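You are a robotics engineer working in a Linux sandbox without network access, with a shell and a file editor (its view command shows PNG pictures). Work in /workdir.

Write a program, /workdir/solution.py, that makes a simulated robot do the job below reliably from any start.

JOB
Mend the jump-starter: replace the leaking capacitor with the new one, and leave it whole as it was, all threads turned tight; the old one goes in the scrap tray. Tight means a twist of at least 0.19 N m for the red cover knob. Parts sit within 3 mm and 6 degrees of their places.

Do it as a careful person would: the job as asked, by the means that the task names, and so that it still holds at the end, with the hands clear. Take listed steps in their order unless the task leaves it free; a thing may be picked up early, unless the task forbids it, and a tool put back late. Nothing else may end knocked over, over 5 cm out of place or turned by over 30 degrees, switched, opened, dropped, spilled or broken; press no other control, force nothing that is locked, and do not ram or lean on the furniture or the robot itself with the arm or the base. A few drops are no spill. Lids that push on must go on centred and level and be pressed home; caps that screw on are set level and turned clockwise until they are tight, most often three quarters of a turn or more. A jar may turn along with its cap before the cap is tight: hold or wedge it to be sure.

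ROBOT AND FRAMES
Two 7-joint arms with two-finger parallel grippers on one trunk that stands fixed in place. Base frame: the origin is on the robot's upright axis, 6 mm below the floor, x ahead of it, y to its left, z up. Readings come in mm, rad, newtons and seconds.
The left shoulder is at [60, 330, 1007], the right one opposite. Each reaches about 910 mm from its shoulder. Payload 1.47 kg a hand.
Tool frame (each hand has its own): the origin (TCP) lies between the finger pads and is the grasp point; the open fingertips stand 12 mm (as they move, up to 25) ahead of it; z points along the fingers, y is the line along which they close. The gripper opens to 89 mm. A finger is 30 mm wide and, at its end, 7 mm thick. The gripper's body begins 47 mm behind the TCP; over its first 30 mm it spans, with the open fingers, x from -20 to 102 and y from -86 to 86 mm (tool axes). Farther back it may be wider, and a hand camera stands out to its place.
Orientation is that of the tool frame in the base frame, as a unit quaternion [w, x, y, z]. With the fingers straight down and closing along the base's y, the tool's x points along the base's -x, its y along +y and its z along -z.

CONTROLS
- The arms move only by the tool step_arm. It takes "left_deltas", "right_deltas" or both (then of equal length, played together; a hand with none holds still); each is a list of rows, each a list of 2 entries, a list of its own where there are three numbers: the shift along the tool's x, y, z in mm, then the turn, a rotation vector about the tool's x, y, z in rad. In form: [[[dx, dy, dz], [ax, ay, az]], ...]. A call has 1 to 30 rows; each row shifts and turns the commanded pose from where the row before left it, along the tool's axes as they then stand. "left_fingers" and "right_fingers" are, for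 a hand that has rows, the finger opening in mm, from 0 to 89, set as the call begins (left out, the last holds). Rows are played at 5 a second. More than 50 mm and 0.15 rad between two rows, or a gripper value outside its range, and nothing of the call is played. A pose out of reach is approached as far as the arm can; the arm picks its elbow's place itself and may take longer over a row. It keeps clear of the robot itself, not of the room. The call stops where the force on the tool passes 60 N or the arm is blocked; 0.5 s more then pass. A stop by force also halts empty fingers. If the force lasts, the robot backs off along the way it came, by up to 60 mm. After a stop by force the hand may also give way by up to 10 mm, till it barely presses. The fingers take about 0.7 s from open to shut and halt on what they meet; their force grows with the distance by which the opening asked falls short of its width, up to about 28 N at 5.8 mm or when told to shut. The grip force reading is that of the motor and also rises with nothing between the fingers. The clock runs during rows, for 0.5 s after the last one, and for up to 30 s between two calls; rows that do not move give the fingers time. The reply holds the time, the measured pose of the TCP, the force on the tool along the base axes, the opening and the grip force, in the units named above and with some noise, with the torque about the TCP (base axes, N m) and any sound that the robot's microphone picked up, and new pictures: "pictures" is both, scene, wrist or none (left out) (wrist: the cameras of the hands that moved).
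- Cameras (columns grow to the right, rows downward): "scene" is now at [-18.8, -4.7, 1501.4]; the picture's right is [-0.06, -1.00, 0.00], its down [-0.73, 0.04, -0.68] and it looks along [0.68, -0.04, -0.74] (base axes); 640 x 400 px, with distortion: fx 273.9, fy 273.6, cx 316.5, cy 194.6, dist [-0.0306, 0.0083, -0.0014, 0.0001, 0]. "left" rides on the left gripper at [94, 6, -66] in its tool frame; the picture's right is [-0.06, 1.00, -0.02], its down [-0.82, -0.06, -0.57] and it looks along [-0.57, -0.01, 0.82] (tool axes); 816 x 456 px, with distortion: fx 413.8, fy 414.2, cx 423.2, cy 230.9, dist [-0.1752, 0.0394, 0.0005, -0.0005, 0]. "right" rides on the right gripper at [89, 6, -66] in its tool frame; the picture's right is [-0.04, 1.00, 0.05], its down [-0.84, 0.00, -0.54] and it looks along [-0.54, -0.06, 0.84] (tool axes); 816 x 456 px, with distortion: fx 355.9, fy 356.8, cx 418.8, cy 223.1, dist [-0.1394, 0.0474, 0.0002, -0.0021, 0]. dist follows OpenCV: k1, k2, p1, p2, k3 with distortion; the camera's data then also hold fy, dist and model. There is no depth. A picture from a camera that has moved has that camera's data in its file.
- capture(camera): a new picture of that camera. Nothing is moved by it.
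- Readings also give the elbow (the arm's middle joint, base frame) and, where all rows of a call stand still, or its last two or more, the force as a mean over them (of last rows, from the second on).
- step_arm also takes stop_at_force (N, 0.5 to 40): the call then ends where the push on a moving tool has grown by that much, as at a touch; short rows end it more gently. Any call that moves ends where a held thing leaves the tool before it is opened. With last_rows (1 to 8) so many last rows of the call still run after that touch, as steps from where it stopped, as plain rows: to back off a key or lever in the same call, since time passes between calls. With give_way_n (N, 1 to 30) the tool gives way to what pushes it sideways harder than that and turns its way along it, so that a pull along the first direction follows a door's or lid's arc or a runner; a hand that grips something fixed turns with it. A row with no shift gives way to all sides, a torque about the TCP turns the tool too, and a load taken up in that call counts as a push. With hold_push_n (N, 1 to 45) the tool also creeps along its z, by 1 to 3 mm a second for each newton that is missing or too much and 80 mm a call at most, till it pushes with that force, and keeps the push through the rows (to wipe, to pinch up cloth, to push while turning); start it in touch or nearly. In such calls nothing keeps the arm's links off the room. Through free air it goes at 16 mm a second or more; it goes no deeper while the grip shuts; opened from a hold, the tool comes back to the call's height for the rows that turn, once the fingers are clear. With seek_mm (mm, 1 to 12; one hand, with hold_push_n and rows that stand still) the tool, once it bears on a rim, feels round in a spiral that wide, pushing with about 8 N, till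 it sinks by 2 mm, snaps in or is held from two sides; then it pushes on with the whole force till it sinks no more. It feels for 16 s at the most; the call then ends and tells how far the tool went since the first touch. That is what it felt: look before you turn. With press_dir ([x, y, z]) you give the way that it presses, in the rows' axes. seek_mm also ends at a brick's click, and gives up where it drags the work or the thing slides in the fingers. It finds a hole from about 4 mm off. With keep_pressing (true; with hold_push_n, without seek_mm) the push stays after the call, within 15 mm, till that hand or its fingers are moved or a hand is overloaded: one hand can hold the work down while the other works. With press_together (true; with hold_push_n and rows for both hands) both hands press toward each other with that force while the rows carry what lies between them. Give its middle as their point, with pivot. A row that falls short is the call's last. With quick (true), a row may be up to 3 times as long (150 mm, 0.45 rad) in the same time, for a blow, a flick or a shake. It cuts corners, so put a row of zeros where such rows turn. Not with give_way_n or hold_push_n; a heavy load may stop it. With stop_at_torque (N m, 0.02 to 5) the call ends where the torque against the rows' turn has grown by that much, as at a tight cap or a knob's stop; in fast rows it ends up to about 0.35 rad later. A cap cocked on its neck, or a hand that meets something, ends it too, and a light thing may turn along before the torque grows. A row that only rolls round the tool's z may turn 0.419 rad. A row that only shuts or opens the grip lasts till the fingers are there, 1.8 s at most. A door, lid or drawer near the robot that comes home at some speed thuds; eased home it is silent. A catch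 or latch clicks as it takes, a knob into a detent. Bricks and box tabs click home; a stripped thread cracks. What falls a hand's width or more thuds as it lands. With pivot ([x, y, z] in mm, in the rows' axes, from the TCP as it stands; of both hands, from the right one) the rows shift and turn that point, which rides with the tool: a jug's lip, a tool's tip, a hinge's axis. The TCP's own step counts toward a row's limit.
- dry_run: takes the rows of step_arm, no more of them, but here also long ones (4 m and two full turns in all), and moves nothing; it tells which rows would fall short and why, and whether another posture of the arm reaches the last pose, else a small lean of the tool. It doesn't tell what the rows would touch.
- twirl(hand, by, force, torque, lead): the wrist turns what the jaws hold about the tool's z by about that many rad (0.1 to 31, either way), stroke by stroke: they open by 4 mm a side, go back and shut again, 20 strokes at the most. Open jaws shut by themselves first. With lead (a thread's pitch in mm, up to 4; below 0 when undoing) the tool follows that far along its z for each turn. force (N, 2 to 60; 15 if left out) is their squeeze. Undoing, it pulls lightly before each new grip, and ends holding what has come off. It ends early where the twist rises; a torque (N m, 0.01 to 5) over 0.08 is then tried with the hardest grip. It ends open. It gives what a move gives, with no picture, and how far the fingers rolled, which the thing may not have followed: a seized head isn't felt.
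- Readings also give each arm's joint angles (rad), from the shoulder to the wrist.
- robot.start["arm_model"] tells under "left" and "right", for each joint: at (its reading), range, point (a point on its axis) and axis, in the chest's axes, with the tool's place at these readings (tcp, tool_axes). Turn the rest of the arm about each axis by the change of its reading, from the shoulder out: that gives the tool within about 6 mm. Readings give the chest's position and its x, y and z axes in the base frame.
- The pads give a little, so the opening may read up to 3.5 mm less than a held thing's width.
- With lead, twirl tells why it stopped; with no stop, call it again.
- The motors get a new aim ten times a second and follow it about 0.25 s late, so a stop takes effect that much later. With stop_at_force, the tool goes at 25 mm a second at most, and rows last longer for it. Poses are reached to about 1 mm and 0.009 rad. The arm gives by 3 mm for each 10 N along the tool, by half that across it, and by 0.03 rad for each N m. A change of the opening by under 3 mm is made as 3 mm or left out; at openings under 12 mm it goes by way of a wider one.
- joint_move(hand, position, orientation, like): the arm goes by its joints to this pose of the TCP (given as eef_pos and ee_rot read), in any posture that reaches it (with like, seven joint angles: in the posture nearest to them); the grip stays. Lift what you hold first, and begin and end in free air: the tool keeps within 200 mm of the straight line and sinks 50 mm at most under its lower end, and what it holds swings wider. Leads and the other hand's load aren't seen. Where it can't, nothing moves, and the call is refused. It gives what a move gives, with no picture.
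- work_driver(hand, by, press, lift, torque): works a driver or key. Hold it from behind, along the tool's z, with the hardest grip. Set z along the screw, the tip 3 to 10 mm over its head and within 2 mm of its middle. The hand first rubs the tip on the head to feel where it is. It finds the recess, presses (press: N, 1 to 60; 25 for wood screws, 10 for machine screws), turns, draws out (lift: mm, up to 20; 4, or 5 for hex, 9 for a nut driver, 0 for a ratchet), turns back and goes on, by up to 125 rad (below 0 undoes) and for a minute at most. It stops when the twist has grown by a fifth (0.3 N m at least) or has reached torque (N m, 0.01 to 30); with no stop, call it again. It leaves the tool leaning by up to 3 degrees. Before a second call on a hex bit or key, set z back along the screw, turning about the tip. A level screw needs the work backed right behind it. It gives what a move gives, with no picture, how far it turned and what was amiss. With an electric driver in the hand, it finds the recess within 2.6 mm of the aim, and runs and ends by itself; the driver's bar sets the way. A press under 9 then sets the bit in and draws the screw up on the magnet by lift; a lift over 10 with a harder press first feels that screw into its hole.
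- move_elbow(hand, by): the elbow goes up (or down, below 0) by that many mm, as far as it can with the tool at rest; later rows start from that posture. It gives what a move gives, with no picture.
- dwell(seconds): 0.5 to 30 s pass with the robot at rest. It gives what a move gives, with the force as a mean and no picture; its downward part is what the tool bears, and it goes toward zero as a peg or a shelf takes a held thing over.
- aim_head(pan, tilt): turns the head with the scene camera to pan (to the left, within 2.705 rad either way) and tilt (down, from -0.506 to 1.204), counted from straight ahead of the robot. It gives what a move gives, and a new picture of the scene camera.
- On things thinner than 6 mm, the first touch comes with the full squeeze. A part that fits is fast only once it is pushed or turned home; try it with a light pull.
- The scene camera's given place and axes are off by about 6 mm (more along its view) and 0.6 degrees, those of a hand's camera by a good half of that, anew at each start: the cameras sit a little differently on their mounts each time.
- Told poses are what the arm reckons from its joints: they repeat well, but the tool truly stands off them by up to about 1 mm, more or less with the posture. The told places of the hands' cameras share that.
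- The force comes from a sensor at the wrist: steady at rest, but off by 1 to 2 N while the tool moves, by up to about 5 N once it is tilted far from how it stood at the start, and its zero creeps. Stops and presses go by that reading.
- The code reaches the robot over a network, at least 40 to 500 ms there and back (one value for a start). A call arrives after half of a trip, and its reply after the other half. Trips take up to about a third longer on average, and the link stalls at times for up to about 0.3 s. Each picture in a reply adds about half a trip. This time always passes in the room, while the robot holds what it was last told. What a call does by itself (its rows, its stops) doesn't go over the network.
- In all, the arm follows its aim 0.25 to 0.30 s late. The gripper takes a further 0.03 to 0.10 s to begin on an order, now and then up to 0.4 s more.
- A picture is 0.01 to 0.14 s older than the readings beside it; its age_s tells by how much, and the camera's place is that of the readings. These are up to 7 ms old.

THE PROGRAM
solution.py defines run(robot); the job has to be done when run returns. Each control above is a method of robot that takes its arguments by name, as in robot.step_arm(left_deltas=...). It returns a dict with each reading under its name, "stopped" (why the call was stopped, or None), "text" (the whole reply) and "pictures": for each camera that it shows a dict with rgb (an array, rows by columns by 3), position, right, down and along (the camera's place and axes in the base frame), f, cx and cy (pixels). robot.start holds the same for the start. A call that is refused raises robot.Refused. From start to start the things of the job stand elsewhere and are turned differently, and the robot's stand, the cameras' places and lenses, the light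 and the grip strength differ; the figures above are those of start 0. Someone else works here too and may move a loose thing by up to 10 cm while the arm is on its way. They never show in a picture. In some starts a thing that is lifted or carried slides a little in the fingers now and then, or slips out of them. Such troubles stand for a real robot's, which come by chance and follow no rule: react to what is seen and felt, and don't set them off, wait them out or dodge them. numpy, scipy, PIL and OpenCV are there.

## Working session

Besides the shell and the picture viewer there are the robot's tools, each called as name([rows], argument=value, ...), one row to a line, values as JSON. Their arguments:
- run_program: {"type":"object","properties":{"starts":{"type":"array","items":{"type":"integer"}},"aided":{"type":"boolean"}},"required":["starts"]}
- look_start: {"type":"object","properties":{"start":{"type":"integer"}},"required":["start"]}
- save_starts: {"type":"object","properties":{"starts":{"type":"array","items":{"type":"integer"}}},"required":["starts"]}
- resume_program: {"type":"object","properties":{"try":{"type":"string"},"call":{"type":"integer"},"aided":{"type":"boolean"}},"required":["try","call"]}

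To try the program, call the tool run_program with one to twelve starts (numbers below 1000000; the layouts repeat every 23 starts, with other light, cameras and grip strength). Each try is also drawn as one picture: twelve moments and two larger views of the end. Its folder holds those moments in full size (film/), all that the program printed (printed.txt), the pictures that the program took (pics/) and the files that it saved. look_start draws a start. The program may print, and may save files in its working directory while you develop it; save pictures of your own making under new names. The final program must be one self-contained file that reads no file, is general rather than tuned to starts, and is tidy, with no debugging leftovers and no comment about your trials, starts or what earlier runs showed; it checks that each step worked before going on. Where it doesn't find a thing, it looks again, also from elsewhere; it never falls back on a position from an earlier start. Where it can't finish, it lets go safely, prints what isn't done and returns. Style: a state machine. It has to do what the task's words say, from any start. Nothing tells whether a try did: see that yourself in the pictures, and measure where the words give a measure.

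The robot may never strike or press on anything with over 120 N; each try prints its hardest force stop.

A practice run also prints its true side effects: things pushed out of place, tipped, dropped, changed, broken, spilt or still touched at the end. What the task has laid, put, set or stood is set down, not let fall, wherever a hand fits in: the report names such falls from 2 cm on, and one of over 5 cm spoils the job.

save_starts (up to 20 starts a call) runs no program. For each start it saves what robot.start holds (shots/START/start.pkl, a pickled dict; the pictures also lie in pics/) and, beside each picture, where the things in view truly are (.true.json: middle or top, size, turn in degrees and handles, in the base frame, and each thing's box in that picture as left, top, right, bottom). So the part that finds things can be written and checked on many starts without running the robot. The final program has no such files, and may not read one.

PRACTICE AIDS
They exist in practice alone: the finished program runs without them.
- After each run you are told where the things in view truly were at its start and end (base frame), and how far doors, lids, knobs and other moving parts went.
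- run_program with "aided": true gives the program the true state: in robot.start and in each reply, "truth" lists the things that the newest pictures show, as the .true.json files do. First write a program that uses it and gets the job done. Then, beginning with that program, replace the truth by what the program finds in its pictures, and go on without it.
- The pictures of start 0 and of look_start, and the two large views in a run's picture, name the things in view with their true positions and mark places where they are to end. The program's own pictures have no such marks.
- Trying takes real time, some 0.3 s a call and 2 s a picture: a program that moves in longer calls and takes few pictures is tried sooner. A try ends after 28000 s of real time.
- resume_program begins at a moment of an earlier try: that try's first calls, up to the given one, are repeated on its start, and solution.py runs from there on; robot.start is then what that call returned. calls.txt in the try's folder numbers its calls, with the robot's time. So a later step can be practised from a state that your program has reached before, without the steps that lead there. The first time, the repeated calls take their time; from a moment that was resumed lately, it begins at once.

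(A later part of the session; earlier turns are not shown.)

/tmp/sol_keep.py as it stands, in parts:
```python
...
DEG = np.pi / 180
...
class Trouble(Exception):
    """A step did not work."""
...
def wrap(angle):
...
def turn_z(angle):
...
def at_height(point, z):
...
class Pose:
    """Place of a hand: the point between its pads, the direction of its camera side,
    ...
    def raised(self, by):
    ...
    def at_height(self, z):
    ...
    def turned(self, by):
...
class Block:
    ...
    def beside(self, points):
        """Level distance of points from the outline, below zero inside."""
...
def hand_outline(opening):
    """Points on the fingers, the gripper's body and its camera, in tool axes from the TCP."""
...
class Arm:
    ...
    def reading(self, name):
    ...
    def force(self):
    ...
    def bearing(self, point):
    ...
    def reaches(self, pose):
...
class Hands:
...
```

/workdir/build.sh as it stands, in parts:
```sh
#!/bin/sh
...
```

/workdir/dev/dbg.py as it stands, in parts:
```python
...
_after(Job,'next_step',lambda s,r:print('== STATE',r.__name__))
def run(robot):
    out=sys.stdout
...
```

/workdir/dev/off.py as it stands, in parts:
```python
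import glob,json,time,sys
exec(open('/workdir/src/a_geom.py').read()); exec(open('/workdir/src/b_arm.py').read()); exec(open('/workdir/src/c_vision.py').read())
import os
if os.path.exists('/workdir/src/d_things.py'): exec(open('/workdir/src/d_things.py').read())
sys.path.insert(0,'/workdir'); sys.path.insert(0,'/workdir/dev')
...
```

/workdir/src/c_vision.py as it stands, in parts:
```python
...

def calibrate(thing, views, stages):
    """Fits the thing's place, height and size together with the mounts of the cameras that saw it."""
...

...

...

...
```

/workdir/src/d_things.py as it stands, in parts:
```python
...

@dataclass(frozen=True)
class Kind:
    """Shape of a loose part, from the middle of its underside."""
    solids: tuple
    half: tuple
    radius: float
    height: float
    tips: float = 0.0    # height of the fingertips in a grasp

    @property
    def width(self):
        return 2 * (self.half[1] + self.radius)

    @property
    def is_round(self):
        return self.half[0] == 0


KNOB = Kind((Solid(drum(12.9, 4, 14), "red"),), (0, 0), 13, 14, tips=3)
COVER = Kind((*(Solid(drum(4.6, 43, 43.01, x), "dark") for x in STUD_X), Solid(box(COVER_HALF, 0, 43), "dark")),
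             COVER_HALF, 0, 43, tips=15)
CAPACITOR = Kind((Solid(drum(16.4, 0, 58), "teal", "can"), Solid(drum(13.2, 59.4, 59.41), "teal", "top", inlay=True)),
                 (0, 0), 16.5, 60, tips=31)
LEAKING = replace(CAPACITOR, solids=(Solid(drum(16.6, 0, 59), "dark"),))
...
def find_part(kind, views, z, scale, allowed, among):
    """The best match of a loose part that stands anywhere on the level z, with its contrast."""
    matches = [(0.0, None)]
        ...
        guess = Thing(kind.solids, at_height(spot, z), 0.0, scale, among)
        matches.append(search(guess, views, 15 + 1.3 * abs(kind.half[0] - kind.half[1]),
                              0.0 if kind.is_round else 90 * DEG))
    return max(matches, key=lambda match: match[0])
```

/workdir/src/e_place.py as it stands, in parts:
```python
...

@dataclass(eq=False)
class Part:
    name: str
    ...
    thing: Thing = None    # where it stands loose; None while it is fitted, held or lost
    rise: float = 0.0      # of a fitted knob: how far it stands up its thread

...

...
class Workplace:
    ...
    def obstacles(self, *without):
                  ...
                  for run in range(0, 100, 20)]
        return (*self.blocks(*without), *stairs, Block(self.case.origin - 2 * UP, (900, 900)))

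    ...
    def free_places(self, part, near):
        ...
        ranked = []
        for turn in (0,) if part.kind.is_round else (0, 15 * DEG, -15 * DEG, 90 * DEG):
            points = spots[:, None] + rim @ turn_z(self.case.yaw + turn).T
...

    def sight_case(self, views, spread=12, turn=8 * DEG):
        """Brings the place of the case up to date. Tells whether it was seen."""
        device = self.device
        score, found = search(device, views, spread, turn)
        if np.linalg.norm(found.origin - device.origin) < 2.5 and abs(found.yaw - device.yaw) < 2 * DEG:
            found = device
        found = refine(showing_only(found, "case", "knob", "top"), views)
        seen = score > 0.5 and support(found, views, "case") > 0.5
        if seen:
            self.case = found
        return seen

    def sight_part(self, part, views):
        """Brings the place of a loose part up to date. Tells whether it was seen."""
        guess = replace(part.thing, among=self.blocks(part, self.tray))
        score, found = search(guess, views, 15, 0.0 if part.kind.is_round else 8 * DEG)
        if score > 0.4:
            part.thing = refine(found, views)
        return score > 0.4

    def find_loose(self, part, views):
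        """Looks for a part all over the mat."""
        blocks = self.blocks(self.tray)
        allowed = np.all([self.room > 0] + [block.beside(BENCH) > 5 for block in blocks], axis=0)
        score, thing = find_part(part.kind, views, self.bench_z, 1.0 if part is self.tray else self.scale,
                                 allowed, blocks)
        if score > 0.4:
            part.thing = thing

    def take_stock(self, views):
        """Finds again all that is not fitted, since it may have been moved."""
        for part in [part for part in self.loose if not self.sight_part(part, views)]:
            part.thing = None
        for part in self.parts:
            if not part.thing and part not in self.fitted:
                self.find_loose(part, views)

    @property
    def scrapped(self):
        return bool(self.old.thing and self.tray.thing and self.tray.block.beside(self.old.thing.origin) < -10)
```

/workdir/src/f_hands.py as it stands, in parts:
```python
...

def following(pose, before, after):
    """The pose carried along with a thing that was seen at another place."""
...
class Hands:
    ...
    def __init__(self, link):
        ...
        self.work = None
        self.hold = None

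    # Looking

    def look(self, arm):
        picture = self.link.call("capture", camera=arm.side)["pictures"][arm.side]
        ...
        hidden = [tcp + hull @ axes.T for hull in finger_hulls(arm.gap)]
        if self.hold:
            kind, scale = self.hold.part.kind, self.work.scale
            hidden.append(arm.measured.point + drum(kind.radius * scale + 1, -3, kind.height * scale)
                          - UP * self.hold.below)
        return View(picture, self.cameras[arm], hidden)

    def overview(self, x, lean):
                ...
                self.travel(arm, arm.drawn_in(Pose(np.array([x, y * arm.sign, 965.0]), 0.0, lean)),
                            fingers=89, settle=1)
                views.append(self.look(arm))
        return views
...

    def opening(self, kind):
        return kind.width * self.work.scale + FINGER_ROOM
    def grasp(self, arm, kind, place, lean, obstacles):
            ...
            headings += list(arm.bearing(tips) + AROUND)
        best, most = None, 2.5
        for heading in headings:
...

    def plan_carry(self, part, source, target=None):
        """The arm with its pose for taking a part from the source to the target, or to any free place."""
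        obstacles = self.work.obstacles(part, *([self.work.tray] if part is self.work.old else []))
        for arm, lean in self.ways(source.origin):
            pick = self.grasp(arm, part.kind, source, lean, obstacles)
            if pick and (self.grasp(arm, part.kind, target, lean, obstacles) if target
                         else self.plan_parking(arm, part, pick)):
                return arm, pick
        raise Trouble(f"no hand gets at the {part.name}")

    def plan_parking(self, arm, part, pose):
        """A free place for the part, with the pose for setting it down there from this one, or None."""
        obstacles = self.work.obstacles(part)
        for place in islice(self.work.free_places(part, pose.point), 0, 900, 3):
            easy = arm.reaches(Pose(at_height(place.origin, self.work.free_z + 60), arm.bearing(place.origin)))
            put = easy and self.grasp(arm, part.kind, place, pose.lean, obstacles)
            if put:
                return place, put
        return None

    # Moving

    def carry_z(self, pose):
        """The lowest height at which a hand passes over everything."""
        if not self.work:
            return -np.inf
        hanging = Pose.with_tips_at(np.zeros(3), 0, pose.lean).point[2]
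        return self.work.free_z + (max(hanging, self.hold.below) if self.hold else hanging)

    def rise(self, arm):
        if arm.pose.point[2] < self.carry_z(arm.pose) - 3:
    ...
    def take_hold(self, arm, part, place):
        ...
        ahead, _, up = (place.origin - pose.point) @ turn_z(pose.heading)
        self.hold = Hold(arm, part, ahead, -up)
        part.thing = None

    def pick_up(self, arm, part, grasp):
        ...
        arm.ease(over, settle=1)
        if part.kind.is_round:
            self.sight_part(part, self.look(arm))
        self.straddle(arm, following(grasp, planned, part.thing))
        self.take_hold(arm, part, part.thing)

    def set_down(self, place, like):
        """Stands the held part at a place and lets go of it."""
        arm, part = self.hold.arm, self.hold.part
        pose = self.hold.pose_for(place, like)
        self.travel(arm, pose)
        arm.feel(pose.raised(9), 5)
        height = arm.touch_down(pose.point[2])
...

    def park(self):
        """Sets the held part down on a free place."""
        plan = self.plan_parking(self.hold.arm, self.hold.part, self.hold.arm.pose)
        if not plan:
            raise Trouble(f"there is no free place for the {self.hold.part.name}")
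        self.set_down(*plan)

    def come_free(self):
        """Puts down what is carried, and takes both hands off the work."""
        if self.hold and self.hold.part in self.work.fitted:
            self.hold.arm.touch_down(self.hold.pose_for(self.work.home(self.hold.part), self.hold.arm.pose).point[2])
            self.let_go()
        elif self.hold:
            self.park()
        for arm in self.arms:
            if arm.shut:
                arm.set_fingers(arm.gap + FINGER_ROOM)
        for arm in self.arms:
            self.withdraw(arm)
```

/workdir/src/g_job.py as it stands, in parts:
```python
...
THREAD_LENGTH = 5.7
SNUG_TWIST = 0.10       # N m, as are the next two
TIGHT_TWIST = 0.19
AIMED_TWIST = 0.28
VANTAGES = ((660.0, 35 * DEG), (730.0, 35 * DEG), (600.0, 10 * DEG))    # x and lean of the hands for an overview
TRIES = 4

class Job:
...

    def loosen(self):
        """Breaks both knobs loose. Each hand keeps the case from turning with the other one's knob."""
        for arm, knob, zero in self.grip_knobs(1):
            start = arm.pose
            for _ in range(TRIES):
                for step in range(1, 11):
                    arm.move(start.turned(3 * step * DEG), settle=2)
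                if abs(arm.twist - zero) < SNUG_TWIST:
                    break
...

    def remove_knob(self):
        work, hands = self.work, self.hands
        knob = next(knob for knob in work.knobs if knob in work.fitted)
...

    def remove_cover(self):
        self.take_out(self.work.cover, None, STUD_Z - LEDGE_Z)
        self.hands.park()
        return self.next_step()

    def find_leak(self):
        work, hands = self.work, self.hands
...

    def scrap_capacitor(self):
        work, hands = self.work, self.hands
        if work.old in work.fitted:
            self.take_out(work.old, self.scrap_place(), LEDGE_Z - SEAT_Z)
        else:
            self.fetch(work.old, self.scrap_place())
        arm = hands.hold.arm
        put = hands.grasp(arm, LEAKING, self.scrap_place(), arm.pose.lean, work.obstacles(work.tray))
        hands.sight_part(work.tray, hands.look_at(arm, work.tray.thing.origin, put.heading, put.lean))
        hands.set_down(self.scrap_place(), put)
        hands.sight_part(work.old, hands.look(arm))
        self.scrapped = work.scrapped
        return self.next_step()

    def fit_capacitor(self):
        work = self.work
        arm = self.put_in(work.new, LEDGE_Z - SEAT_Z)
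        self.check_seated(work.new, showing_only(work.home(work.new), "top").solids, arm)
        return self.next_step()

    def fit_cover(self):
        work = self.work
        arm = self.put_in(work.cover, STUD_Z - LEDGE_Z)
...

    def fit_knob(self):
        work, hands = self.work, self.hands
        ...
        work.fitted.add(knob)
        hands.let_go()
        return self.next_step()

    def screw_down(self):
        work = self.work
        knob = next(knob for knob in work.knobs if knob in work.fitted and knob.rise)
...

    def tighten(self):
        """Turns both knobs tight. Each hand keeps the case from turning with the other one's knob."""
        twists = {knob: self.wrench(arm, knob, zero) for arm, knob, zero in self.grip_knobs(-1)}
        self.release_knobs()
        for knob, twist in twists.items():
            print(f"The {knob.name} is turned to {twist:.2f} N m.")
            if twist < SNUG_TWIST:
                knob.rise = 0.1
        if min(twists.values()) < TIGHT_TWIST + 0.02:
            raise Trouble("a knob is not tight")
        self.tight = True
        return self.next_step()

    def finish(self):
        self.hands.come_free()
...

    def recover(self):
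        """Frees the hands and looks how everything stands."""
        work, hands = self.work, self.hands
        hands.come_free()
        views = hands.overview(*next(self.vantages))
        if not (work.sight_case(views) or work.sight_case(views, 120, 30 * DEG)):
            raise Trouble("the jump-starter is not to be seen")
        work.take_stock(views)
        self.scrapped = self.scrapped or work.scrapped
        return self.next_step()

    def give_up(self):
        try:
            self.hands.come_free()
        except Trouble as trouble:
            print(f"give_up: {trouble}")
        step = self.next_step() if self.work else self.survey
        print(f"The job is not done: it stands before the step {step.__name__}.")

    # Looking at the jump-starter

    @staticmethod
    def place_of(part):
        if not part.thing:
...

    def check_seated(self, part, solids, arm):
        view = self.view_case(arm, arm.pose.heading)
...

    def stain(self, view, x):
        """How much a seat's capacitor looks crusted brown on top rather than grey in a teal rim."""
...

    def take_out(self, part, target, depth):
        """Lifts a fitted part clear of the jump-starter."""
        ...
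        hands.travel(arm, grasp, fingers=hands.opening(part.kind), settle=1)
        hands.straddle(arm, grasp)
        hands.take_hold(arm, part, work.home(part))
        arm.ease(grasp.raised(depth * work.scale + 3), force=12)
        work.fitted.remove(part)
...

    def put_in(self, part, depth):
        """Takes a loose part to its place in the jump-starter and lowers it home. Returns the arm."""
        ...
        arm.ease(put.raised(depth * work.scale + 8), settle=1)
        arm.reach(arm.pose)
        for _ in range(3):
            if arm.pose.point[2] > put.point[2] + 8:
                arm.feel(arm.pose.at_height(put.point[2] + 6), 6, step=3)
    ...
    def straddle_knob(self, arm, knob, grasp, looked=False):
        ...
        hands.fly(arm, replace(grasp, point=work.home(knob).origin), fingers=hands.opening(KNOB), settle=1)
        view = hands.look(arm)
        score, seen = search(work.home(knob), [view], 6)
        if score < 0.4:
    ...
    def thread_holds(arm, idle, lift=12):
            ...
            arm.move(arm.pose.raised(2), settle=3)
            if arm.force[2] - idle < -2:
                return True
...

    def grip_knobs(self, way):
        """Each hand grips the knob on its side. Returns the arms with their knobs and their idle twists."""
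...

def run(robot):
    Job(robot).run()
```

```bash
cd /workdir && cat dev/t6.py dev/t4.py dev/geo.py; grep -hE "PART|FIND|STATE|^[a-z_]+:" runs/018_start53/log.txt | cut -c1-170 | tail -42; grep -hE "PART.*cover|FIND" runs/018_start50/log.txt | cut -c1-200
```

```text
exec(open('/workdir/dev/off.py').read())
ims=[]
def go(d,tests):
    cams,V=load2(d); dev=find_device(V[:4]); balance_colours(V[:4],dev); [v.develop() for v in V]; dev=fit_device(dev,V[:12]); print(d,dev.origin,dev.scale)
    fs=[f for f in sorted(glob.glob(d+'/pics/*.png')) if 'scene' not in f and '/000_' not in f]
    for name,what,gap in tests:
        i=[k for k,f in enumerate(fs) if '/'+name in f][0]; v=V[i]
        if gap<89:
            v=load2(d,gap)[1][i]; v.camera=V[i].camera; 
            c=v.project(v.eye+v.frame()[1]@[-5,30,115]).astype(int); cv2.circle(v.raw,tuple(c),75,(np.nan,)*3,-1); v.develop()
        th=replace(dev,solids=device_solids((),what)) if isinstance(what,bool) else replace(dev,solids=COVER.solids,origin=at_height(what,dev.origin[2]))
        s,f=search(th,[v],15,8*DEG); r=refine(showing_only(f,'case') if isinstance(what,bool) else f,[v]); r2=refine(f,[v])
        print(name,'%.2f'%s,(f.origin-th.origin)[:2],(r.origin-th.origin)[:2],(r2.origin-th.origin)[:2],'%.2f %.2f'%((r.yaw-th.yaw)/DEG,support(r,[v])),[(e.errors(r).mean().round(1),len(e.points)) for e in find_edges(r,[v],1.5)])
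        ims.append(draw(v,[r],1.5))
go('runs/017_start50',[('232',(601,45),89),('209',False,35),('228',False,89)])
go('runs/017_start53',[('242',(559,-34),89),('264',True,89),('283',True,29)])
mont(ims,'/tmp/m.png',cols=2,scale=0.75)
exec(open('/workdir/dev/off.py').read())
ims=[]; i2=[]
for d in sorted(glob.glob('runs/015*')):
    cams,V=load2(d); T=json.load(open(d+'/truth.json')); g=lambda n:[t for t in T if t['name']==n][0]; cv=g('black cover'); zt=g('capacitor')['foot_top_z'][0]
    t0=time.time(); dv=find_device(V[:4]); t1=time.time()
    if dv is None: print(d,'NONE'); continue
    e1=dv.origin-at_height(cv['centre'],zt)
    balance_colours(V,dv); dv=fit_device(dv,V); t2=time.time()
    room=mat_room(V,dv); off=Block(dv.origin,np.multiply(CASE_HALF,dv.scale),dv.yaw).beside(BENCH)>10; off&=room>0; am=(Block(dv.place([0,0,LEDGE_Z]),np.multiply(CASE_HALF,dv.scale),dv.yaw,3),Block(dv.place([0,0,KNOB_Z]),np.multiply(COVER_HALF,dv.scale),dv.yaw,2))
    sc,cap=find_part(CAPACITOR,V,dv.origin[2],dv.scale,off,am); t3=time.time(); st,tr=find_part(TRAY,V[:4],dv.origin[2],1,off,am); t4=time.time()
    print(d[-2:],e1,dv.origin-at_height(cv['centre'],zt),np.array([support(dv,V,s.name) for s in dv.solids]),'cap %.2f'%sc,(refine(cap,V).origin-g('capacitor')['centre'])[:2],'%.2f tray %.2f'%(support(cap,V),st),(tr.origin-g('scrap tray')['centre'])[:2],'%.0f'%(wrap(2*(tr.yaw-g('scrap tray')['yaw']*DEG))/2/DEG),'t',np.diff([t0,t1,t2,t3,t4]).round(1))
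    v=V[2]; o=np.nan_to_num(v.read(v.raw*v.camera.gain,v.project(BENCH+UP*dv.origin[2])),nan=0).clip(0,255).astype(np.uint8)[:,:,::-1].copy(); o[(room>0)&(room<4)]=(0,255,255); ims.append(o)
    for th in (refine(cap,V),tr):
        sc=[sum(e.in_view for e in find_edges(th,[v],2))+(np.linalg.norm((v.eye-th.origin)[:2])/100) for v in V]; v=V[int(np.argmax(sc))]; im=np.pad(draw(v,[th],3),((200,200),(200,200),(0,0))); u=(v.project(th.place([0,0,25]))+200).astype(int); r=130 if th is tr else 70
        i2.append(cv2.resize(im[u[1]-r:u[1]+r,u[0]-r:u[0]+r],(245,245)))
mont(ims,'/tmp/m.png',cols=4,scale=1.245,rot=True); mont(i2[0::2]+i2[1:12:2],'/tmp/m2.png',cols=6)
a,b=cv2.imread('/tmp/m.png'),cv2.imread('/tmp/m2.png'); cv2.imwrite('/tmp/m.png',np.vstack([a[:,:1468],b[:,:1468]]))
import numpy as np, cv2, pickle, json
def project(cam,P):
    P=np.asarray(P,float); d=P-cam['position']
    z=d@cam['along']; x=d@cam['right']/z; y=d@cam['down']/z
    k1,k2,p1,p2,k3=cam['dist']; r2=x*x+y*y; g=1+k1*r2+k2*r2*r2+k3*r2**3
    u=x*g+2*p1*x*y+p2*(r2+2*x*x); v=y*g+p1*(r2+2*y*y)+2*p2*x*y
    return np.stack([cam['f']*u+cam['cx'],cam['fy']*v+cam['cy']],-1)
def truth(s):
    T={}
    for c in ['scene','left','right']:
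        for t in json.load(open(f'/workdir/shots/{s}/pics/000_{c}.true.json'))['things']:
            T[(t['name'],tuple(t.get('centre',t.get('top'))))]=t
    return list(T.values())
def start(s): return pickle.load(open(f'/workdir/shots/{s}/start.pkl','rb'))
def loadpic(p):
    c=json.load(open(p[:-4]+'.json'))
    for k in('position','right','down','along','dist'): c[k]=np.array(c[k],float)
    c['rgb']=cv2.imread(p)[:,:,::-1].copy(); return c
   PART True scrap tray [640.2 -225.9 730.4] err [-0.8 -1.9] yaw -0.1 z -0.6 tilt 0 srch 0.97[0 0]
   PART True leaking capacitor [639.7 -229.8 734.4] err [-0.3 -3.8] yaw -26.9 z -0.6 tilt 0 srch 0.64[-2 -7]
== STATE fit_capacitor
   PART True new capacitor [663.7 132.2 730.4] err [-0.3 0.2] yaw -50.2 z -0.6 tilt 0 srch 0.78[1 -1]
   PART True new capacitor [663.7 132.5 730.4] err [-0.3 0.5] yaw -51.9 z -0.6 tilt 0 srch 0.79[-1 0]
fit_capacitor: the jump-starter is not where it was
   PART True scrap tray [640.4 -223.7 730.4] err [-0.6 0.3] yaw -0.2 z -0.6 tilt 0 srch 0.89[0 2]
   PART True new capacitor [673.0 123.1 730.4] err [0.0 0.1] yaw -46.7 z -0.6 tilt 0 srch 0.60[0 1]
   PART True cover [558.4 -32.7 730.4] err [-0.6 0.3] yaw -0.2 z -0.6 tilt 0 srch 0.96[1 0]
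   PART True left knob [589.2 111.3 730.4] err [-0.8 0.3] yaw -62.3 z -0.6 tilt 0 srch 1.00[0 1]
   PART True right knob [534.5 -177.1 730.4] err [-1.5 -0.1] yaw 74.5 z -0.6 tilt 0 srch 0.94[2 1]
   PART True leaking capacitor [640.0 -225.8 734.4] err [-0.0 0.2] yaw -33.4 z -0.6 tilt 0 srch 0.68[1 4]
== STATE fit_capacitor
   PART True new capacitor [673.3 122.8 730.4] err [0.3 -0.2] yaw -46.6 z -0.6 tilt 0 srch 0.44[1 -1]
   PART False new capacitor [673.3 122.8 730.4] err [0.3 -0.2] yaw -46.6 z -0.6 tilt 0 srch 0.38[-1 -1]
fit_capacitor: the new capacitor is not where it was
recover: the jump-starter is not to be seen
recover: the jump-starter is not to be seen
   PART True scrap tray [640.3 -223.7 730.4] err [-0.7 0.3] yaw -0.2 z -0.6 tilt 0 srch 0.89[0 0]
   PART True new capacitor [673.0 123.2 730.4] err [-0.0 0.2] yaw -50.1 z -0.6 tilt 0 srch 0.61[0 1]
   PART True cover [558.4 -32.7 730.4] err [-0.6 0.3] yaw -0.2 z -0.6 tilt 0 srch 0.93[1 -1]
   PART True left knob [589.2 111.3 730.4] err [-0.8 0.3] yaw -59.2 z -0.6 tilt 0 srch 1.00[0 0]
   PART True right knob [534.4 -177.1 730.4] err [-1.6 -0.1] yaw 74.4 z -0.6 tilt 0 srch 0.96[2 1]
   PART True leaking capacitor [640.1 -225.8 734.4] err [0.1 0.2] yaw -44.2 z -0.6 tilt 0 srch 0.69[-1 0]
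== STATE fit_capacitor
   PART True new capacitor [673.3 122.9 730.4] err [0.3 -0.1] yaw -49.6 z -0.6 tilt 0 srch 0.45[1 -1]
   PART False new capacitor [673.3 122.9 730.4] err [0.3 -0.1] yaw -49.6 z -0.6 tilt 0 srch 0.40[0 -1]
fit_capacitor: the new capacitor is not where it was
recover: the jump-starter is not to be seen
recover: the jump-starter is not to be seen
   PART True scrap tray [640.5 -223.5 730.4] err [-0.5 0.5] yaw -0.3 z -0.6 tilt 0 srch 0.92[0 0]
   PART True new capacitor [673.1 123.1 730.4] err [0.1 0.1] yaw -46.6 z -0.6 tilt 0 srch 0.61[0 1]
   PART True cover [558.4 -32.5 730.4] err [-0.6 0.5] yaw -0.2 z -0.6 tilt 0 srch 0.97[1 0]
   PART True left knob [589.4 111.3 730.4] err [-0.6 0.3] yaw -58.4 z -0.6 tilt 0 srch 1.00[1 0]
   PART True right knob [534.7 -176.9 730.4] err [-1.3 0.1] yaw 74.4 z -0.6 tilt 0 srch 0.97[2 1]
   PART True leaking capacitor [640.2 -225.8 734.4] err [0.2 0.2] yaw -37.7 z -0.6 tilt 0 srch 0.68[-1 0]
== STATE fit_capacitor
   PART True new capacitor [673.3 123.1 730.4] err [0.3 0.1] yaw -46.5 z -0.6 tilt 0 srch 0.44[1 -1]
   PART False new capacitor [673.3 123.1 730.4] err [0.3 0.1] yaw -46.5 z -0.6 tilt 0 srch 0.39[-1 -1]
fit_capacitor: the new capacitor is not where it was
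recover: the jump-starter is not to be seen
== STATE fit_capacitor
   FIND scrap tray ('[653.2 -130.8 747.3]', 'err [1.2 -0.8] yaw -0.3 z -0.7 tilt 0') srch 0.96[1 1] srch 0.11[32 -21] srch 0.12[1 34]
   FIND new capacitor ('[692.2 231.6 747.3]', 'err [1.2 -0.4] yaw -57.0 z -0.7 tilt 0') srch 0.71[1 10] srch 0.19[0 -21] srch 0.01[0 -3] srch 0.00[0 0] srch 0.00[0 0] srch 0.01[0 0]
   PART True cover [601.7 44.2 747.3] err [-0.3 -0.8] yaw 0.0 z -0.7 tilt 0 srch 0.86[1 0]
   PART False cover [601.7 44.2 747.3] err [15.7 -55.8] yaw 0.0 z -0.7 tilt 0 srch 0.31[-11 13]
   FIND cover ('[634.6 -5.4 747.3]', 'err [48.6 -105.4] yaw 0.7 z -0.7 tilt 0') srch 0.58[25 -47] srch 0.58[22 -74] srch 0.49[45 -67]
   FIND right knob ('[704.8 -162.6 747.3]', 'err [151.8 -33.6] yaw -67.0 z -0.7 tilt 0') srch 0.37[1 1] srch 0.36[4 -3] srch 0.43[-1 2] srch 0.39[7 4] srch 0.27[6 -2] srch 0.38[-2 -3]
   PART False cover [634.6 -5.4 747.3] err [48.6 -105.4] yaw 0.7 z -0.7 tilt 0 srch 0.37[10 13]
   FIND cover ('[587.2 99.6 747.3]', 'err [1.2 -0.4] yaw -0.3 z -0.7 tilt 0') srch 0.42[86 12] srch 0.97[-2 82] srch 0.97[10 -80]
   FIND right knob ('[553.0 -129.0 747.3]', 'err [0.0 0.0] yaw -67.0 z -0.7 tilt 0') srch 1.00[0 0] srch 0.41[0 -4] srch 0.36[1 7] srch 0.19[-1 2] srch 0.19[-1 -4] srch 0.48[-6 -19]
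   PART True cover [586.0 100.2 747.3] err [0.0 0.2] yaw -0.3 z -0.7 tilt 0 srch 0.96[-1 0]
```

```bash
cd /workdir && cp -r src src_v018 && python3 - <<'EOF'
import re
def sub(path, old, new, count=1):
    s=open(path).read()
    assert old in s, (path, old)
    open(path,'w').write(s.replace(old,new,count))
def between(path, a, b, new):
    s=open(path).read()
    i=s.index(a); j=s.index(b,i) if b else len(s)
    open(path,'w').write(s[:i]+new+s[j:])

# ---- vision
sub('src/c_vision.py','''def calibrate(thing, views, stages):''','''def match(thing, views, spread, turn=0.0):
    """The thing at its best place within a spread and a turn, and how like it the pictures are there, up to 1."""
    score, found = search(thing, views, spread, turn)
    found = refine(found, views)
    return min(2 * score, support(found, views)), found


def calibrate(thing, views, stages):''')
sub('src/d_things.py','''        matches.append(search(guess, views, 15 + 1.3 * abs(kind.half[0] - kind.half[1]),
                              0.0 if kind.is_round else 90 * DEG))
    return max(matches, key=lambda match: match[0])''','''        matches.append(match(guess, views, 15 + 1.3 * abs(kind.half[0] - kind.half[1]),
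                             0.0 if kind.is_round else 90 * DEG))
    return max(matches, key=lambda pair: pair[0])''')
sub('src/d_things.py','level z, with its contrast."""','level z, with its likeness."""')

# ---- workplace
between('src/e_place.py','    def sight_case(self','    @property\n    def scrapped','''    def sight_case(self, views, spread=12, turn=8 * DEG):
        """Brings the place of the case up to date. Tells whether it was seen."""
        device = self.device
        score, found = search(device, views, spread, turn)
        if np.linalg.norm(found.origin - device.origin) < 2.5 and abs(found.yaw - device.yaw) < 2 * DEG:
            found = device
        found = refine(showing_only(found, "case", "knob", "top"), views)
        seen = min(2 * score, support(found, views, "case")) > ALIKE
        if seen:
            self.case = found
        return seen

    def sight_part(self, part, views):
        """Brings the place of a loose part up to date. Tells whether it was seen."""
        guess = replace(part.thing, among=self.blocks(part, self.tray))
        likeness, found = match(guess, views, 15, 0.0 if part.kind.is_round else 8 * DEG)
        if likeness > ALIKE:
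            part.thing = found
        return likeness > ALIKE

    def find_loose(self, part, views, yaw=0.0):
        """Looks for a part all over the mat. Of its two ways round, that nearer to the yaw is taken."""
        blocks = self.blocks(*([self.tray] if part is self.old else []))
        allowed = np.all([self.room > 0] + [block.beside(BENCH) > 5 for block in blocks], axis=0)
        likeness, thing = find_part(part.kind, views, self.bench_z, 1.0 if part is self.tray else self.scale,
                                    allowed, blocks)
        if likeness > ALIKE:
            part.thing = replace(thing, yaw=yaw + wrap(2 * (thing.yaw - yaw)) / 2)

    def take_stock(self, views, but=()):
        """Finds again all that is not fitted, since it may have been moved. Returns the parts still missed."""
        for part in self.loose:
            part.yaw = part.thing.yaw
        for part in [part for part in self.loose if not self.sight_part(part, views)]:
            part.thing = None
        wanted = [part for part in self.parts if part not in self.fitted and part not in but]
        for part in wanted:
            if not part.thing:
                self.find_loose(part, views, part.yaw)
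        return [part for part in wanted if not part.thing]

''')
sub('src/e_place.py','''@dataclass(eq=False)
class Part:''','''ALIKE = 0.5    # the likeness from which a thing counts as seen


@dataclass(eq=False)
class Part:''')
sub('src/e_place.py','''    rise: float = 0.0      # of''','''    yaw: float = 0.0       # how it was turned when it was lost
    rise: float = 0.0      # of''')
sub('src/e_place.py','(0, 15 * DEG, -15 * DEG, 90 * DEG)','np.array([0, 15, -15, 90, -90]) * DEG')

# ---- hands
between('src/f_hands.py','@dataclass(frozen=True)\nclass Hold','def following','''@dataclass(frozen=True)
class Hold:
    """A part in a hand: its underside lies so far ahead of the pads, along the heading, and below them."""
    arm: Arm
    part: Part
    ahead: float
    below: float
    turn: float = 0.0    # from the part's yaw to the hand's heading

    def pose_for(self, place, like):
        """The pose that has the part at this place, with the lean of another and, if free, its heading."""
        heading = like.heading if self.part.kind.is_round else place.yaw + self.turn
        return Pose(place.origin - turn_z(heading) @ [self.ahead, 0, -self.below], heading, like.lean)

    def thing(self, scale):
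        pose = self.arm.measured
        return Thing(self.part.kind.solids, pose.point + turn_z(pose.heading) @ [self.ahead, 0, -self.below],
                     pose.heading - self.turn, scale)


''')
between('src/f_hands.py','        if self.hold:\n            kind, scale','        return View(','''        if self.holds(arm):
            held = self.hold.thing(self.work.scale)
            hidden += [held.place(solid.corners) for solid in held.solids]
''')
sub('src/f_hands.py','''    # Looking

''','''    def holds(self, arm):
        return self.hold is not None and self.hold.arm is arm

    # Looking

''')
sub('src/f_hands.py','''                            fingers=89, settle=1)
                views''','''                            fingers=0 if self.holds(arm) else 89, settle=1)
                views''')
between('src/f_hands.py','    def opening(self, kind)','        best, most = None','''    def opening(self, kind, room=FINGER_ROOM):
        return kind.width * self.work.scale + room

    def grasp(self, arm, kind, place, lean, obstacles, turn=0.0):
        """The best pose of this lean in which the arm can hold and lift a part at a place, or None."""
        tips = place.place([0, 0, kind.tips])
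        outline = hand_outline(self.opening(kind))
        headings = [place.yaw + turn]
        if kind.is_round:
            headings += [place.yaw + turn + np.pi, *(arm.bearing(tips) + AROUND)]
''')
between('src/f_hands.py','    def plan_carry','    # Moving','''    def plan_carry(self, part, source, target=None):
        """The arm with its pose for taking a part from the source to the target, or to any free place."""
        obstacles = self.work.obstacles(part)
        for arm, lean in self.ways(source.origin):
            for turn in (0.0,) if part.kind.is_round else (0.0, np.pi):
                pick = self.grasp(arm, part.kind, source, lean, obstacles, turn)
                if pick and (self.grasp(arm, part.kind, target, lean, obstacles, turn) if target
                             else self.plan_parking(arm, part, pick, turn)):
                    return arm, pick
        raise Trouble(f"no hand gets at the {part.name}")

    def plan_parking(self, arm, part, pose, turn=0.0):
        """A free place for the part, with the pose for setting it down there from this one, or None."""
        obstacles = self.work.obstacles(part)
        for place in islice(self.work.free_places(part, pose.point), 0, 1200, 3):
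            easy = arm.reaches(Pose(at_height(place.origin, self.work.free_z + 60), arm.bearing(place.origin)))
            put = easy and self.grasp(arm, part.kind, place, pose.lean, obstacles, turn)
            if put:
                return place, put
        return None

    def plan_putting(self, place):
        """The pose that has the held part at this place."""
        hold = self.hold
        put = self.grasp(hold.arm, hold.part.kind, place, hold.arm.pose.lean, self.work.obstacles(), hold.turn)
        if not put:
            raise Trouble(f"the {hold.arm.side} hand does not get the {hold.part.name} to its place")
        return hold.pose_for(place, put)

''')
sub('src/f_hands.py','''        self.hold = Hold(arm, part, ahead, -up)
        part.thing = None''','''        self.hold = Hold(arm, part, ahead, -up, np.pi * round((pose.heading - place.yaw) / np.pi))
        part.thing = None''')
sub('src/f_hands.py','''            self.hold = None
            raise Trouble(f"the {hold.part.name} has left''','''            self.hold = None
            hold.part.yaw = hold.thing(self.work.scale).yaw
            raise Trouble(f"the {hold.part.name} has left''')
sub('src/f_hands.py','''        if part.kind.is_round:
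            self.sight_part(part, self.look(arm))
        self.straddle''','''        self.sight_part(part, self.look(arm))
        self.straddle''')
between('src/f_hands.py','    def set_down(self','        self.travel(arm, pose)\n        arm.feel','''    def set_down(self, place, like):
        """Stands the held part at a place and lets go of it."""
        arm, part = self.hold.arm, self.hold.part
        pose = self.hold.pose_for(place, like)
''')
between('src/f_hands.py','    def park(self)',None,'''    def park(self):
        """Sets the held part down on a free place."""
        hold = self.hold
        plan = self.plan_parking(hold.arm, hold.part, hold.arm.pose, hold.turn)
        if not plan:
            raise Trouble(f"there is no free place for the {hold.part.name}")
        self.set_down(*plan)

    def come_free(self):
        """Puts down what is carried, and takes both hands off the work."""
        if self.hold and self.hold.part in self.work.fitted:
            self.lower_and_let_go()
        elif self.hold:
            self.park()
        for arm in self.arms:
            if arm.gap < 80 and arm.pose.point[2] < self.carry_z(arm.pose):
                arm.set_fingers(arm.gap + (FINGER_ROOM if arm.shut else 4))
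        for arm in self.arms:
            self.withdraw(arm)

    def lower_and_let_go(self):
        """Lets go of the held part on whatever lies right under it."""
        arm = self.hold.arm
        arm.feel(arm.pose.at_height(self.work.bench_z + self.hold.below - 3), 4, step=3)
        self.let_go()


''')

# ---- job
G='src/g_job.py'
between(G,'SNUG_TWIST =','TRIES = 4','''SNUG_TWIST = 0.10       # N m, as are the next two
TIGHT_TWIST = 0.19
AIMED_TWIST = 0.38
VANTAGES = ((660.0, 35 * DEG), (730.0, 35 * DEG), (600.0, 10 * DEG))    # x and lean of the hands for an overview
''')
between(G,'    def loosen(self)','    def remove_knob','''    def loosen(self):
        for arm, knob in self.braced_knobs(1):
            if all(self.wrench(arm, knob, 1) > TIGHT_TWIST for _ in range(TRIES)):
                raise Trouble(f"the {knob.name} does not come loose")
        self.loosened = True
        return self.next_step()

''')
between(G,'    def remove_cover','    def find_leak','''    def remove_cover(self):
        self.take_out(self.work.cover)
        self.hands.park()
        return self.next_step()

''')
between(G,'    def scrap_capacitor','    def fit_knob','''    def scrap_capacitor(self):
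        work, hands = self.work, self.hands
        if work.old in work.fitted:
            self.take_out(work.old, self.scrap_place())
        else:
            self.fetch(work.old, self.scrap_place())
        arm, put = hands.hold.arm, hands.plan_putting(self.scrap_place())
        hands.sight_part(work.tray, hands.look_at(arm, work.tray.thing.origin, put.heading, put.lean))
        hands.set_down(self.scrap_place(), put)
        hands.sight_part(work.old, hands.look(arm))
        self.scrapped = work.scrapped
        return self.next_step()

    def fit_capacitor(self):
        self.put_in(self.work.new)
        return self.next_step()

    def fit_cover(self):
        self.put_in(self.work.cover)
        return self.next_step()

''')
between(G,'    def tighten(self)','    def finish','''    def tighten(self):
        """Turns the knobs to twice the twist that is asked for, or as far toward it as the fingers hold."""
        for arm, knob in self.braced_knobs(-1):
            twists = [0.0]
            while twists[-1] < AIMED_TWIST and min(twists[-2:]) < 1.2 * TIGHT_TWIST and len(twists) <= TRIES:
                twists.append(self.wrench(arm, knob, -1))
            if max(twists) < 1.2 * TIGHT_TWIST:
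                knob.rise = 0.1
                raise Trouble(f"the {knob.name} is not tight")
            print(f"The {knob.name} is turned to {max(twists):.2f} N m.")
        self.tight = True
        return self.next_step()

''')
between(G,'    def recover(self)','    # Looking at the jump','''    def recover(self):
        """Frees the hands and looks how everything stands."""
        work, hands = self.work, self.hands
        hands.come_free()
        views = []
        for vantage in VANTAGES:
            views += hands.overview(*vantage)
            if (work.sight_case(views) or work.sight_case(views, 120, 30 * DEG)) and not work.take_stock(views):
                break
        self.scrapped = self.scrapped or work.scrapped
        return self.next_step()

    def give_up(self):
        try:
            if self.hands.hold and self.setbacks[self.recover]:
                self.hands.lower_and_let_go()
            self.hands.come_free()
        except Trouble as trouble:
            print(f"give_up: {trouble}")
        step = self.next_step() if self.work else self.survey
        print(f"The job is not done: it stands before the step {step.__name__}.")

''')
between(G,'    def check_seated','    def stain','''    def sits_home(self, arm, part):
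        """Tells whether the top of a fitted part is seen where it belongs."""
        view = self.view_case(arm, arm.pose.heading)
        home = replace(self.work.home(part), solids=part.kind.solids[-1:])
        likeness, seen = match(home, [view], 6)
        return likeness > ALIKE and np.linalg.norm(seen.origin - home.origin) < 3

''')
between(G,'    def take_out','        work, hands = self.work','''    def take_out(self, part, target=None):
        """Lifts a fitted part clear of the jump-starter."""
''')
sub(G,'grasp.raised(depth * work.scale + 3)','grasp.raised(part.kind.depth * work.scale + 3)')
between(G,'    def put_in','        arm.reach(arm.pose)\n        for _ in range(3):\n            if arm.pose.point[2] > put','''    def put_in(self, part):
        """Takes a loose part to its place in the jump-starter and lowers it home."""
        work, hands = self.work, self.hands
        self.fetch(part, work.home(part))
        arm, put = hands.hold.arm, hands.plan_putting(work.home(part))
        hands.travel(arm, put, settle=1)
        if part.kind.is_round:
            hands.sight_case(hands.look(arm))
        put = hands.hold.pose_for(work.home(part), put)
        arm.ease(put.raised(part.kind.depth * work.scale + 8), settle=1)
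''')
sub(G,'''        hands.let_go()
        return arm
''','''        hands.let_go()
        if not self.sits_home(arm, part):
            self.take_out(part)
            raise Trouble(f"the {part.name} does not sit in its place")
''')
between(G,'        view = hands.look(arm)\n        score, seen','        hands.straddle(arm, grasp)\n        return grasp','''        likeness, seen = match(work.home(knob), [hands.look(arm)], 6)
        if likeness < ALIKE:
            raise Trouble(f"the {knob.name} is not on its stud")
        grasp = replace(grasp, point=at_height(seen.origin, grasp.point[2]))
''')
sub(G,'if arm.force[2] - idle < -2:','if arm.reading("mean force")[2] - idle < -2:')
between(G,'    def grip_knobs','def run(robot)','''    def braced_knobs(self, way):
        """Sets each hand round the knob on its side, and yields them in turn.
        The other hand closes in on its knob meanwhile, to keep the case from turning along."""
        work, hands = self.work, self.hands
        knobs = dict(zip(hands.arms, work.knobs))
        arms = [arm for arm, _ in hands.ways(work.case.origin)[:2]]
        self.view_case(arms[0], self.outboard(knobs[arms[0]]))
        for arm in arms:
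            self.straddle_knob(arm, knobs[arm], self.plan_wrenching(arm, knobs[arm], way), looked=True)
        for arm, other in zip(arms, reversed(arms)):
            other.set_fingers(hands.opening(KNOB, 4))
            yield arm, knobs[arm]
            other.set_fingers(hands.opening(KNOB))

    def wrench(self, arm, knob, way):
        """Turns the knob in small steps, for a short stroke at most. Returns the greatest twist that it bore."""
        start, idle = arm.pose, arm.twist
        self.hands.shut_on(arm, knob)
        twists, borne = [], 0.0
        while len(twists) < 10 and borne < AIMED_TWIST:
            arm.move(arm.pose.turned(3 * DEG * way))
            twists.append((idle - arm.twist) * way)
            borne = max(borne, sum(twists[-3:]) / 3)    # single readings scatter
        self.swing_back(arm, start)
        return borne


''')
D='src/d_things.py'
sub(D,'''    tips: float = 0.0    # height of the fingertips in a grasp
''','''    tips: float = 0.0     # height of the fingertips in a grasp
    depth: float = 0.0    # how far it has to be lifted to come out of the jump-starter
''')
sub(D,'43, tips=15)','43, tips=15, depth=STUD_Z - LEDGE_Z)')
sub(D,'60, tips=31)','60, tips=31, depth=LEDGE_Z - SEAT_Z)')
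sub('src/e_place.py','''        return (*self.blocks(*without), *stairs''','''        return (*self.blocks(*without), *stairs''')
EOF
grep -n "tray" src/f_hands.py src/g_job.py src/e_place.py
```

```text
src/g_job.py:81:        for part in (work.tray, work.new):
src/g_job.py:138:        hands.sight_part(work.tray, hands.look_at(arm, work.tray.thing.origin, put.heading, put.lean))
src/g_job.py:199:        print("The capacitor is replaced, the jump-starter is closed and the old one is in the scrap tray.")
src/g_job.py:257:        tray = self.place_of(self.work.tray)
src/g_job.py:258:        return Thing(LEAKING.solids, tray.origin + 4 * UP, tray.yaw, self.work.scale)
src/e_place.py:34:        self.tray = Part("scrap tray", TRAY)
src/e_place.py:35:        self.parts = [self.tray, self.new, self.cover, *self.knobs, self.old]
src/e_place.py:113:            fit &= points[..., 1].min(1) > self.tray.thing.origin[1] - 20
src/e_place.py:134:        guess = replace(part.thing, among=self.blocks(part, self.tray))
src/e_place.py:142:        blocks = self.blocks(*([self.tray] if part is self.old else []))
src/e_place.py:144:        likeness, thing = find_part(part.kind, views, self.bench_z, 1.0 if part is self.tray else self.scale,
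src/e_place.py:163:        return bool(self.old.thing and self.tray.thing and self.tray.block.beside(self.old.thing.origin) < -10)
```

```bash
cd /workdir && cat > dev/ed.py <<'EOF'
def sub(path, old, new, count=1):
    path=P.get(path,path); s=open(path).read()
    assert old in s, (path, old)
    open(path,'w').write(s.replace(old,new,count))
def between(path, a, b, new):
    path=P.get(path,path); s=open(path).read()
    i=s.index(a); j=s.index(b,i) if b else len(s)
    open(path,'w').write(s[:i]+new+s[j:])
import glob
P={f.split('/')[-1][0]:f for f in glob.glob('/workdir/src/?_*.py')}
EOF
python3 - <<'EOF'
exec(open('/workdir/dev/ed.py').read())
between('e','    def take_stock','    @property\n    def scrapped','''    def take_stock(self, views):
        """Finds again all that is not fitted, since it may have been moved. Returns the parts not seen."""
        moved = {part: part.thing for part in self.loose if not self.sight_part(part, views)}
        for part, before in moved.items():
            part.thing, part.yaw = None, before.yaw
        missed = [part for part in self.parts
                  if not part.thing and part not in self.fitted and not self.find_loose(part, views)]
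        for part in missed:
            part.thing = moved.get(part)
        return missed

''')
sub('e','def find_loose(self, part, views, yaw=0.0):','def find_loose(self, part, views):')
sub('e','Of its two ways round, that nearer to the yaw is taken.','Tells whether it was seen.')
sub('e','''            part.thing = replace(thing, yaw=yaw + wrap(2 * (thing.yaw - yaw)) / 2)
''','''            part.thing = replace(thing, yaw=part.yaw + wrap(2 * (thing.yaw - part.yaw)) / 2)
        return likeness > ALIKE
''')
D='/workdir/dev/dbg.py'
sub(D,"def run(robot):","""_M=[]
_look=Hands.look
def look(self,arm):
    v=_look(self,arm); w=self.work
    h=self.hold
    _M.append(dict(n=_n[0],side=arm.side,tool=arm.tool,gap=arm.gap,mount=self.cameras[arm].mount.copy(),gain=self.cameras[arm].gain,truth=_T[0],
        why=[f.function for f in inspect.stack(0)[1:5]],
        case=w and (w.case.origin,w.case.yaw,w.scale),fitted=w and [(p.name,p.rise) for p in w.fitted],seat=w and w.seat,
        loose=w and [(p.name,p.thing.origin,p.thing.yaw,p.thing.scale) for p in w.loose],
        hold=h and (h.arm.side,h.part.name,h.ahead,h.below,h.turn)))
    pickle.dump(_M,open('meta.pkl','wb'))
    if self.holds(arm): print('   HELD',h.part.name,_err(h.thing(w.scale),_N.get(h.part.name,h.part.name)))
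    return v
Hands.look=look
_td=Arm.touch_down
def touch_down(self,*a,**k):
    H=_J[0].hands
    if 'truth' in H.link.readings and H.holds(self): H.look(self)
    return _td(self,*a,**k)
Arm.touch_down=touch_down
_after(Hands,'take_hold',lambda s,r,a,*_:'truth' in s.link.readings and s.look(a))
_after(Job,'wrench',lambda s,r,a,k,w:print('   WRENCH',k.name,w,'%.2f'%r,'truth' in s.hands.link.readings and s.hands.look(a) and [(t['yaw'],t['name'][-4:]) for t in sorted(_T[0],key=lambda t:-t['centre'][1]) if t['name'][-4:] in('knob','case')]))
def run(robot):""")
EOF
./build.sh dbg && python3 -m pyflakes solution.py 2>/dev/null | head
```

```text
1634 solution.py
```

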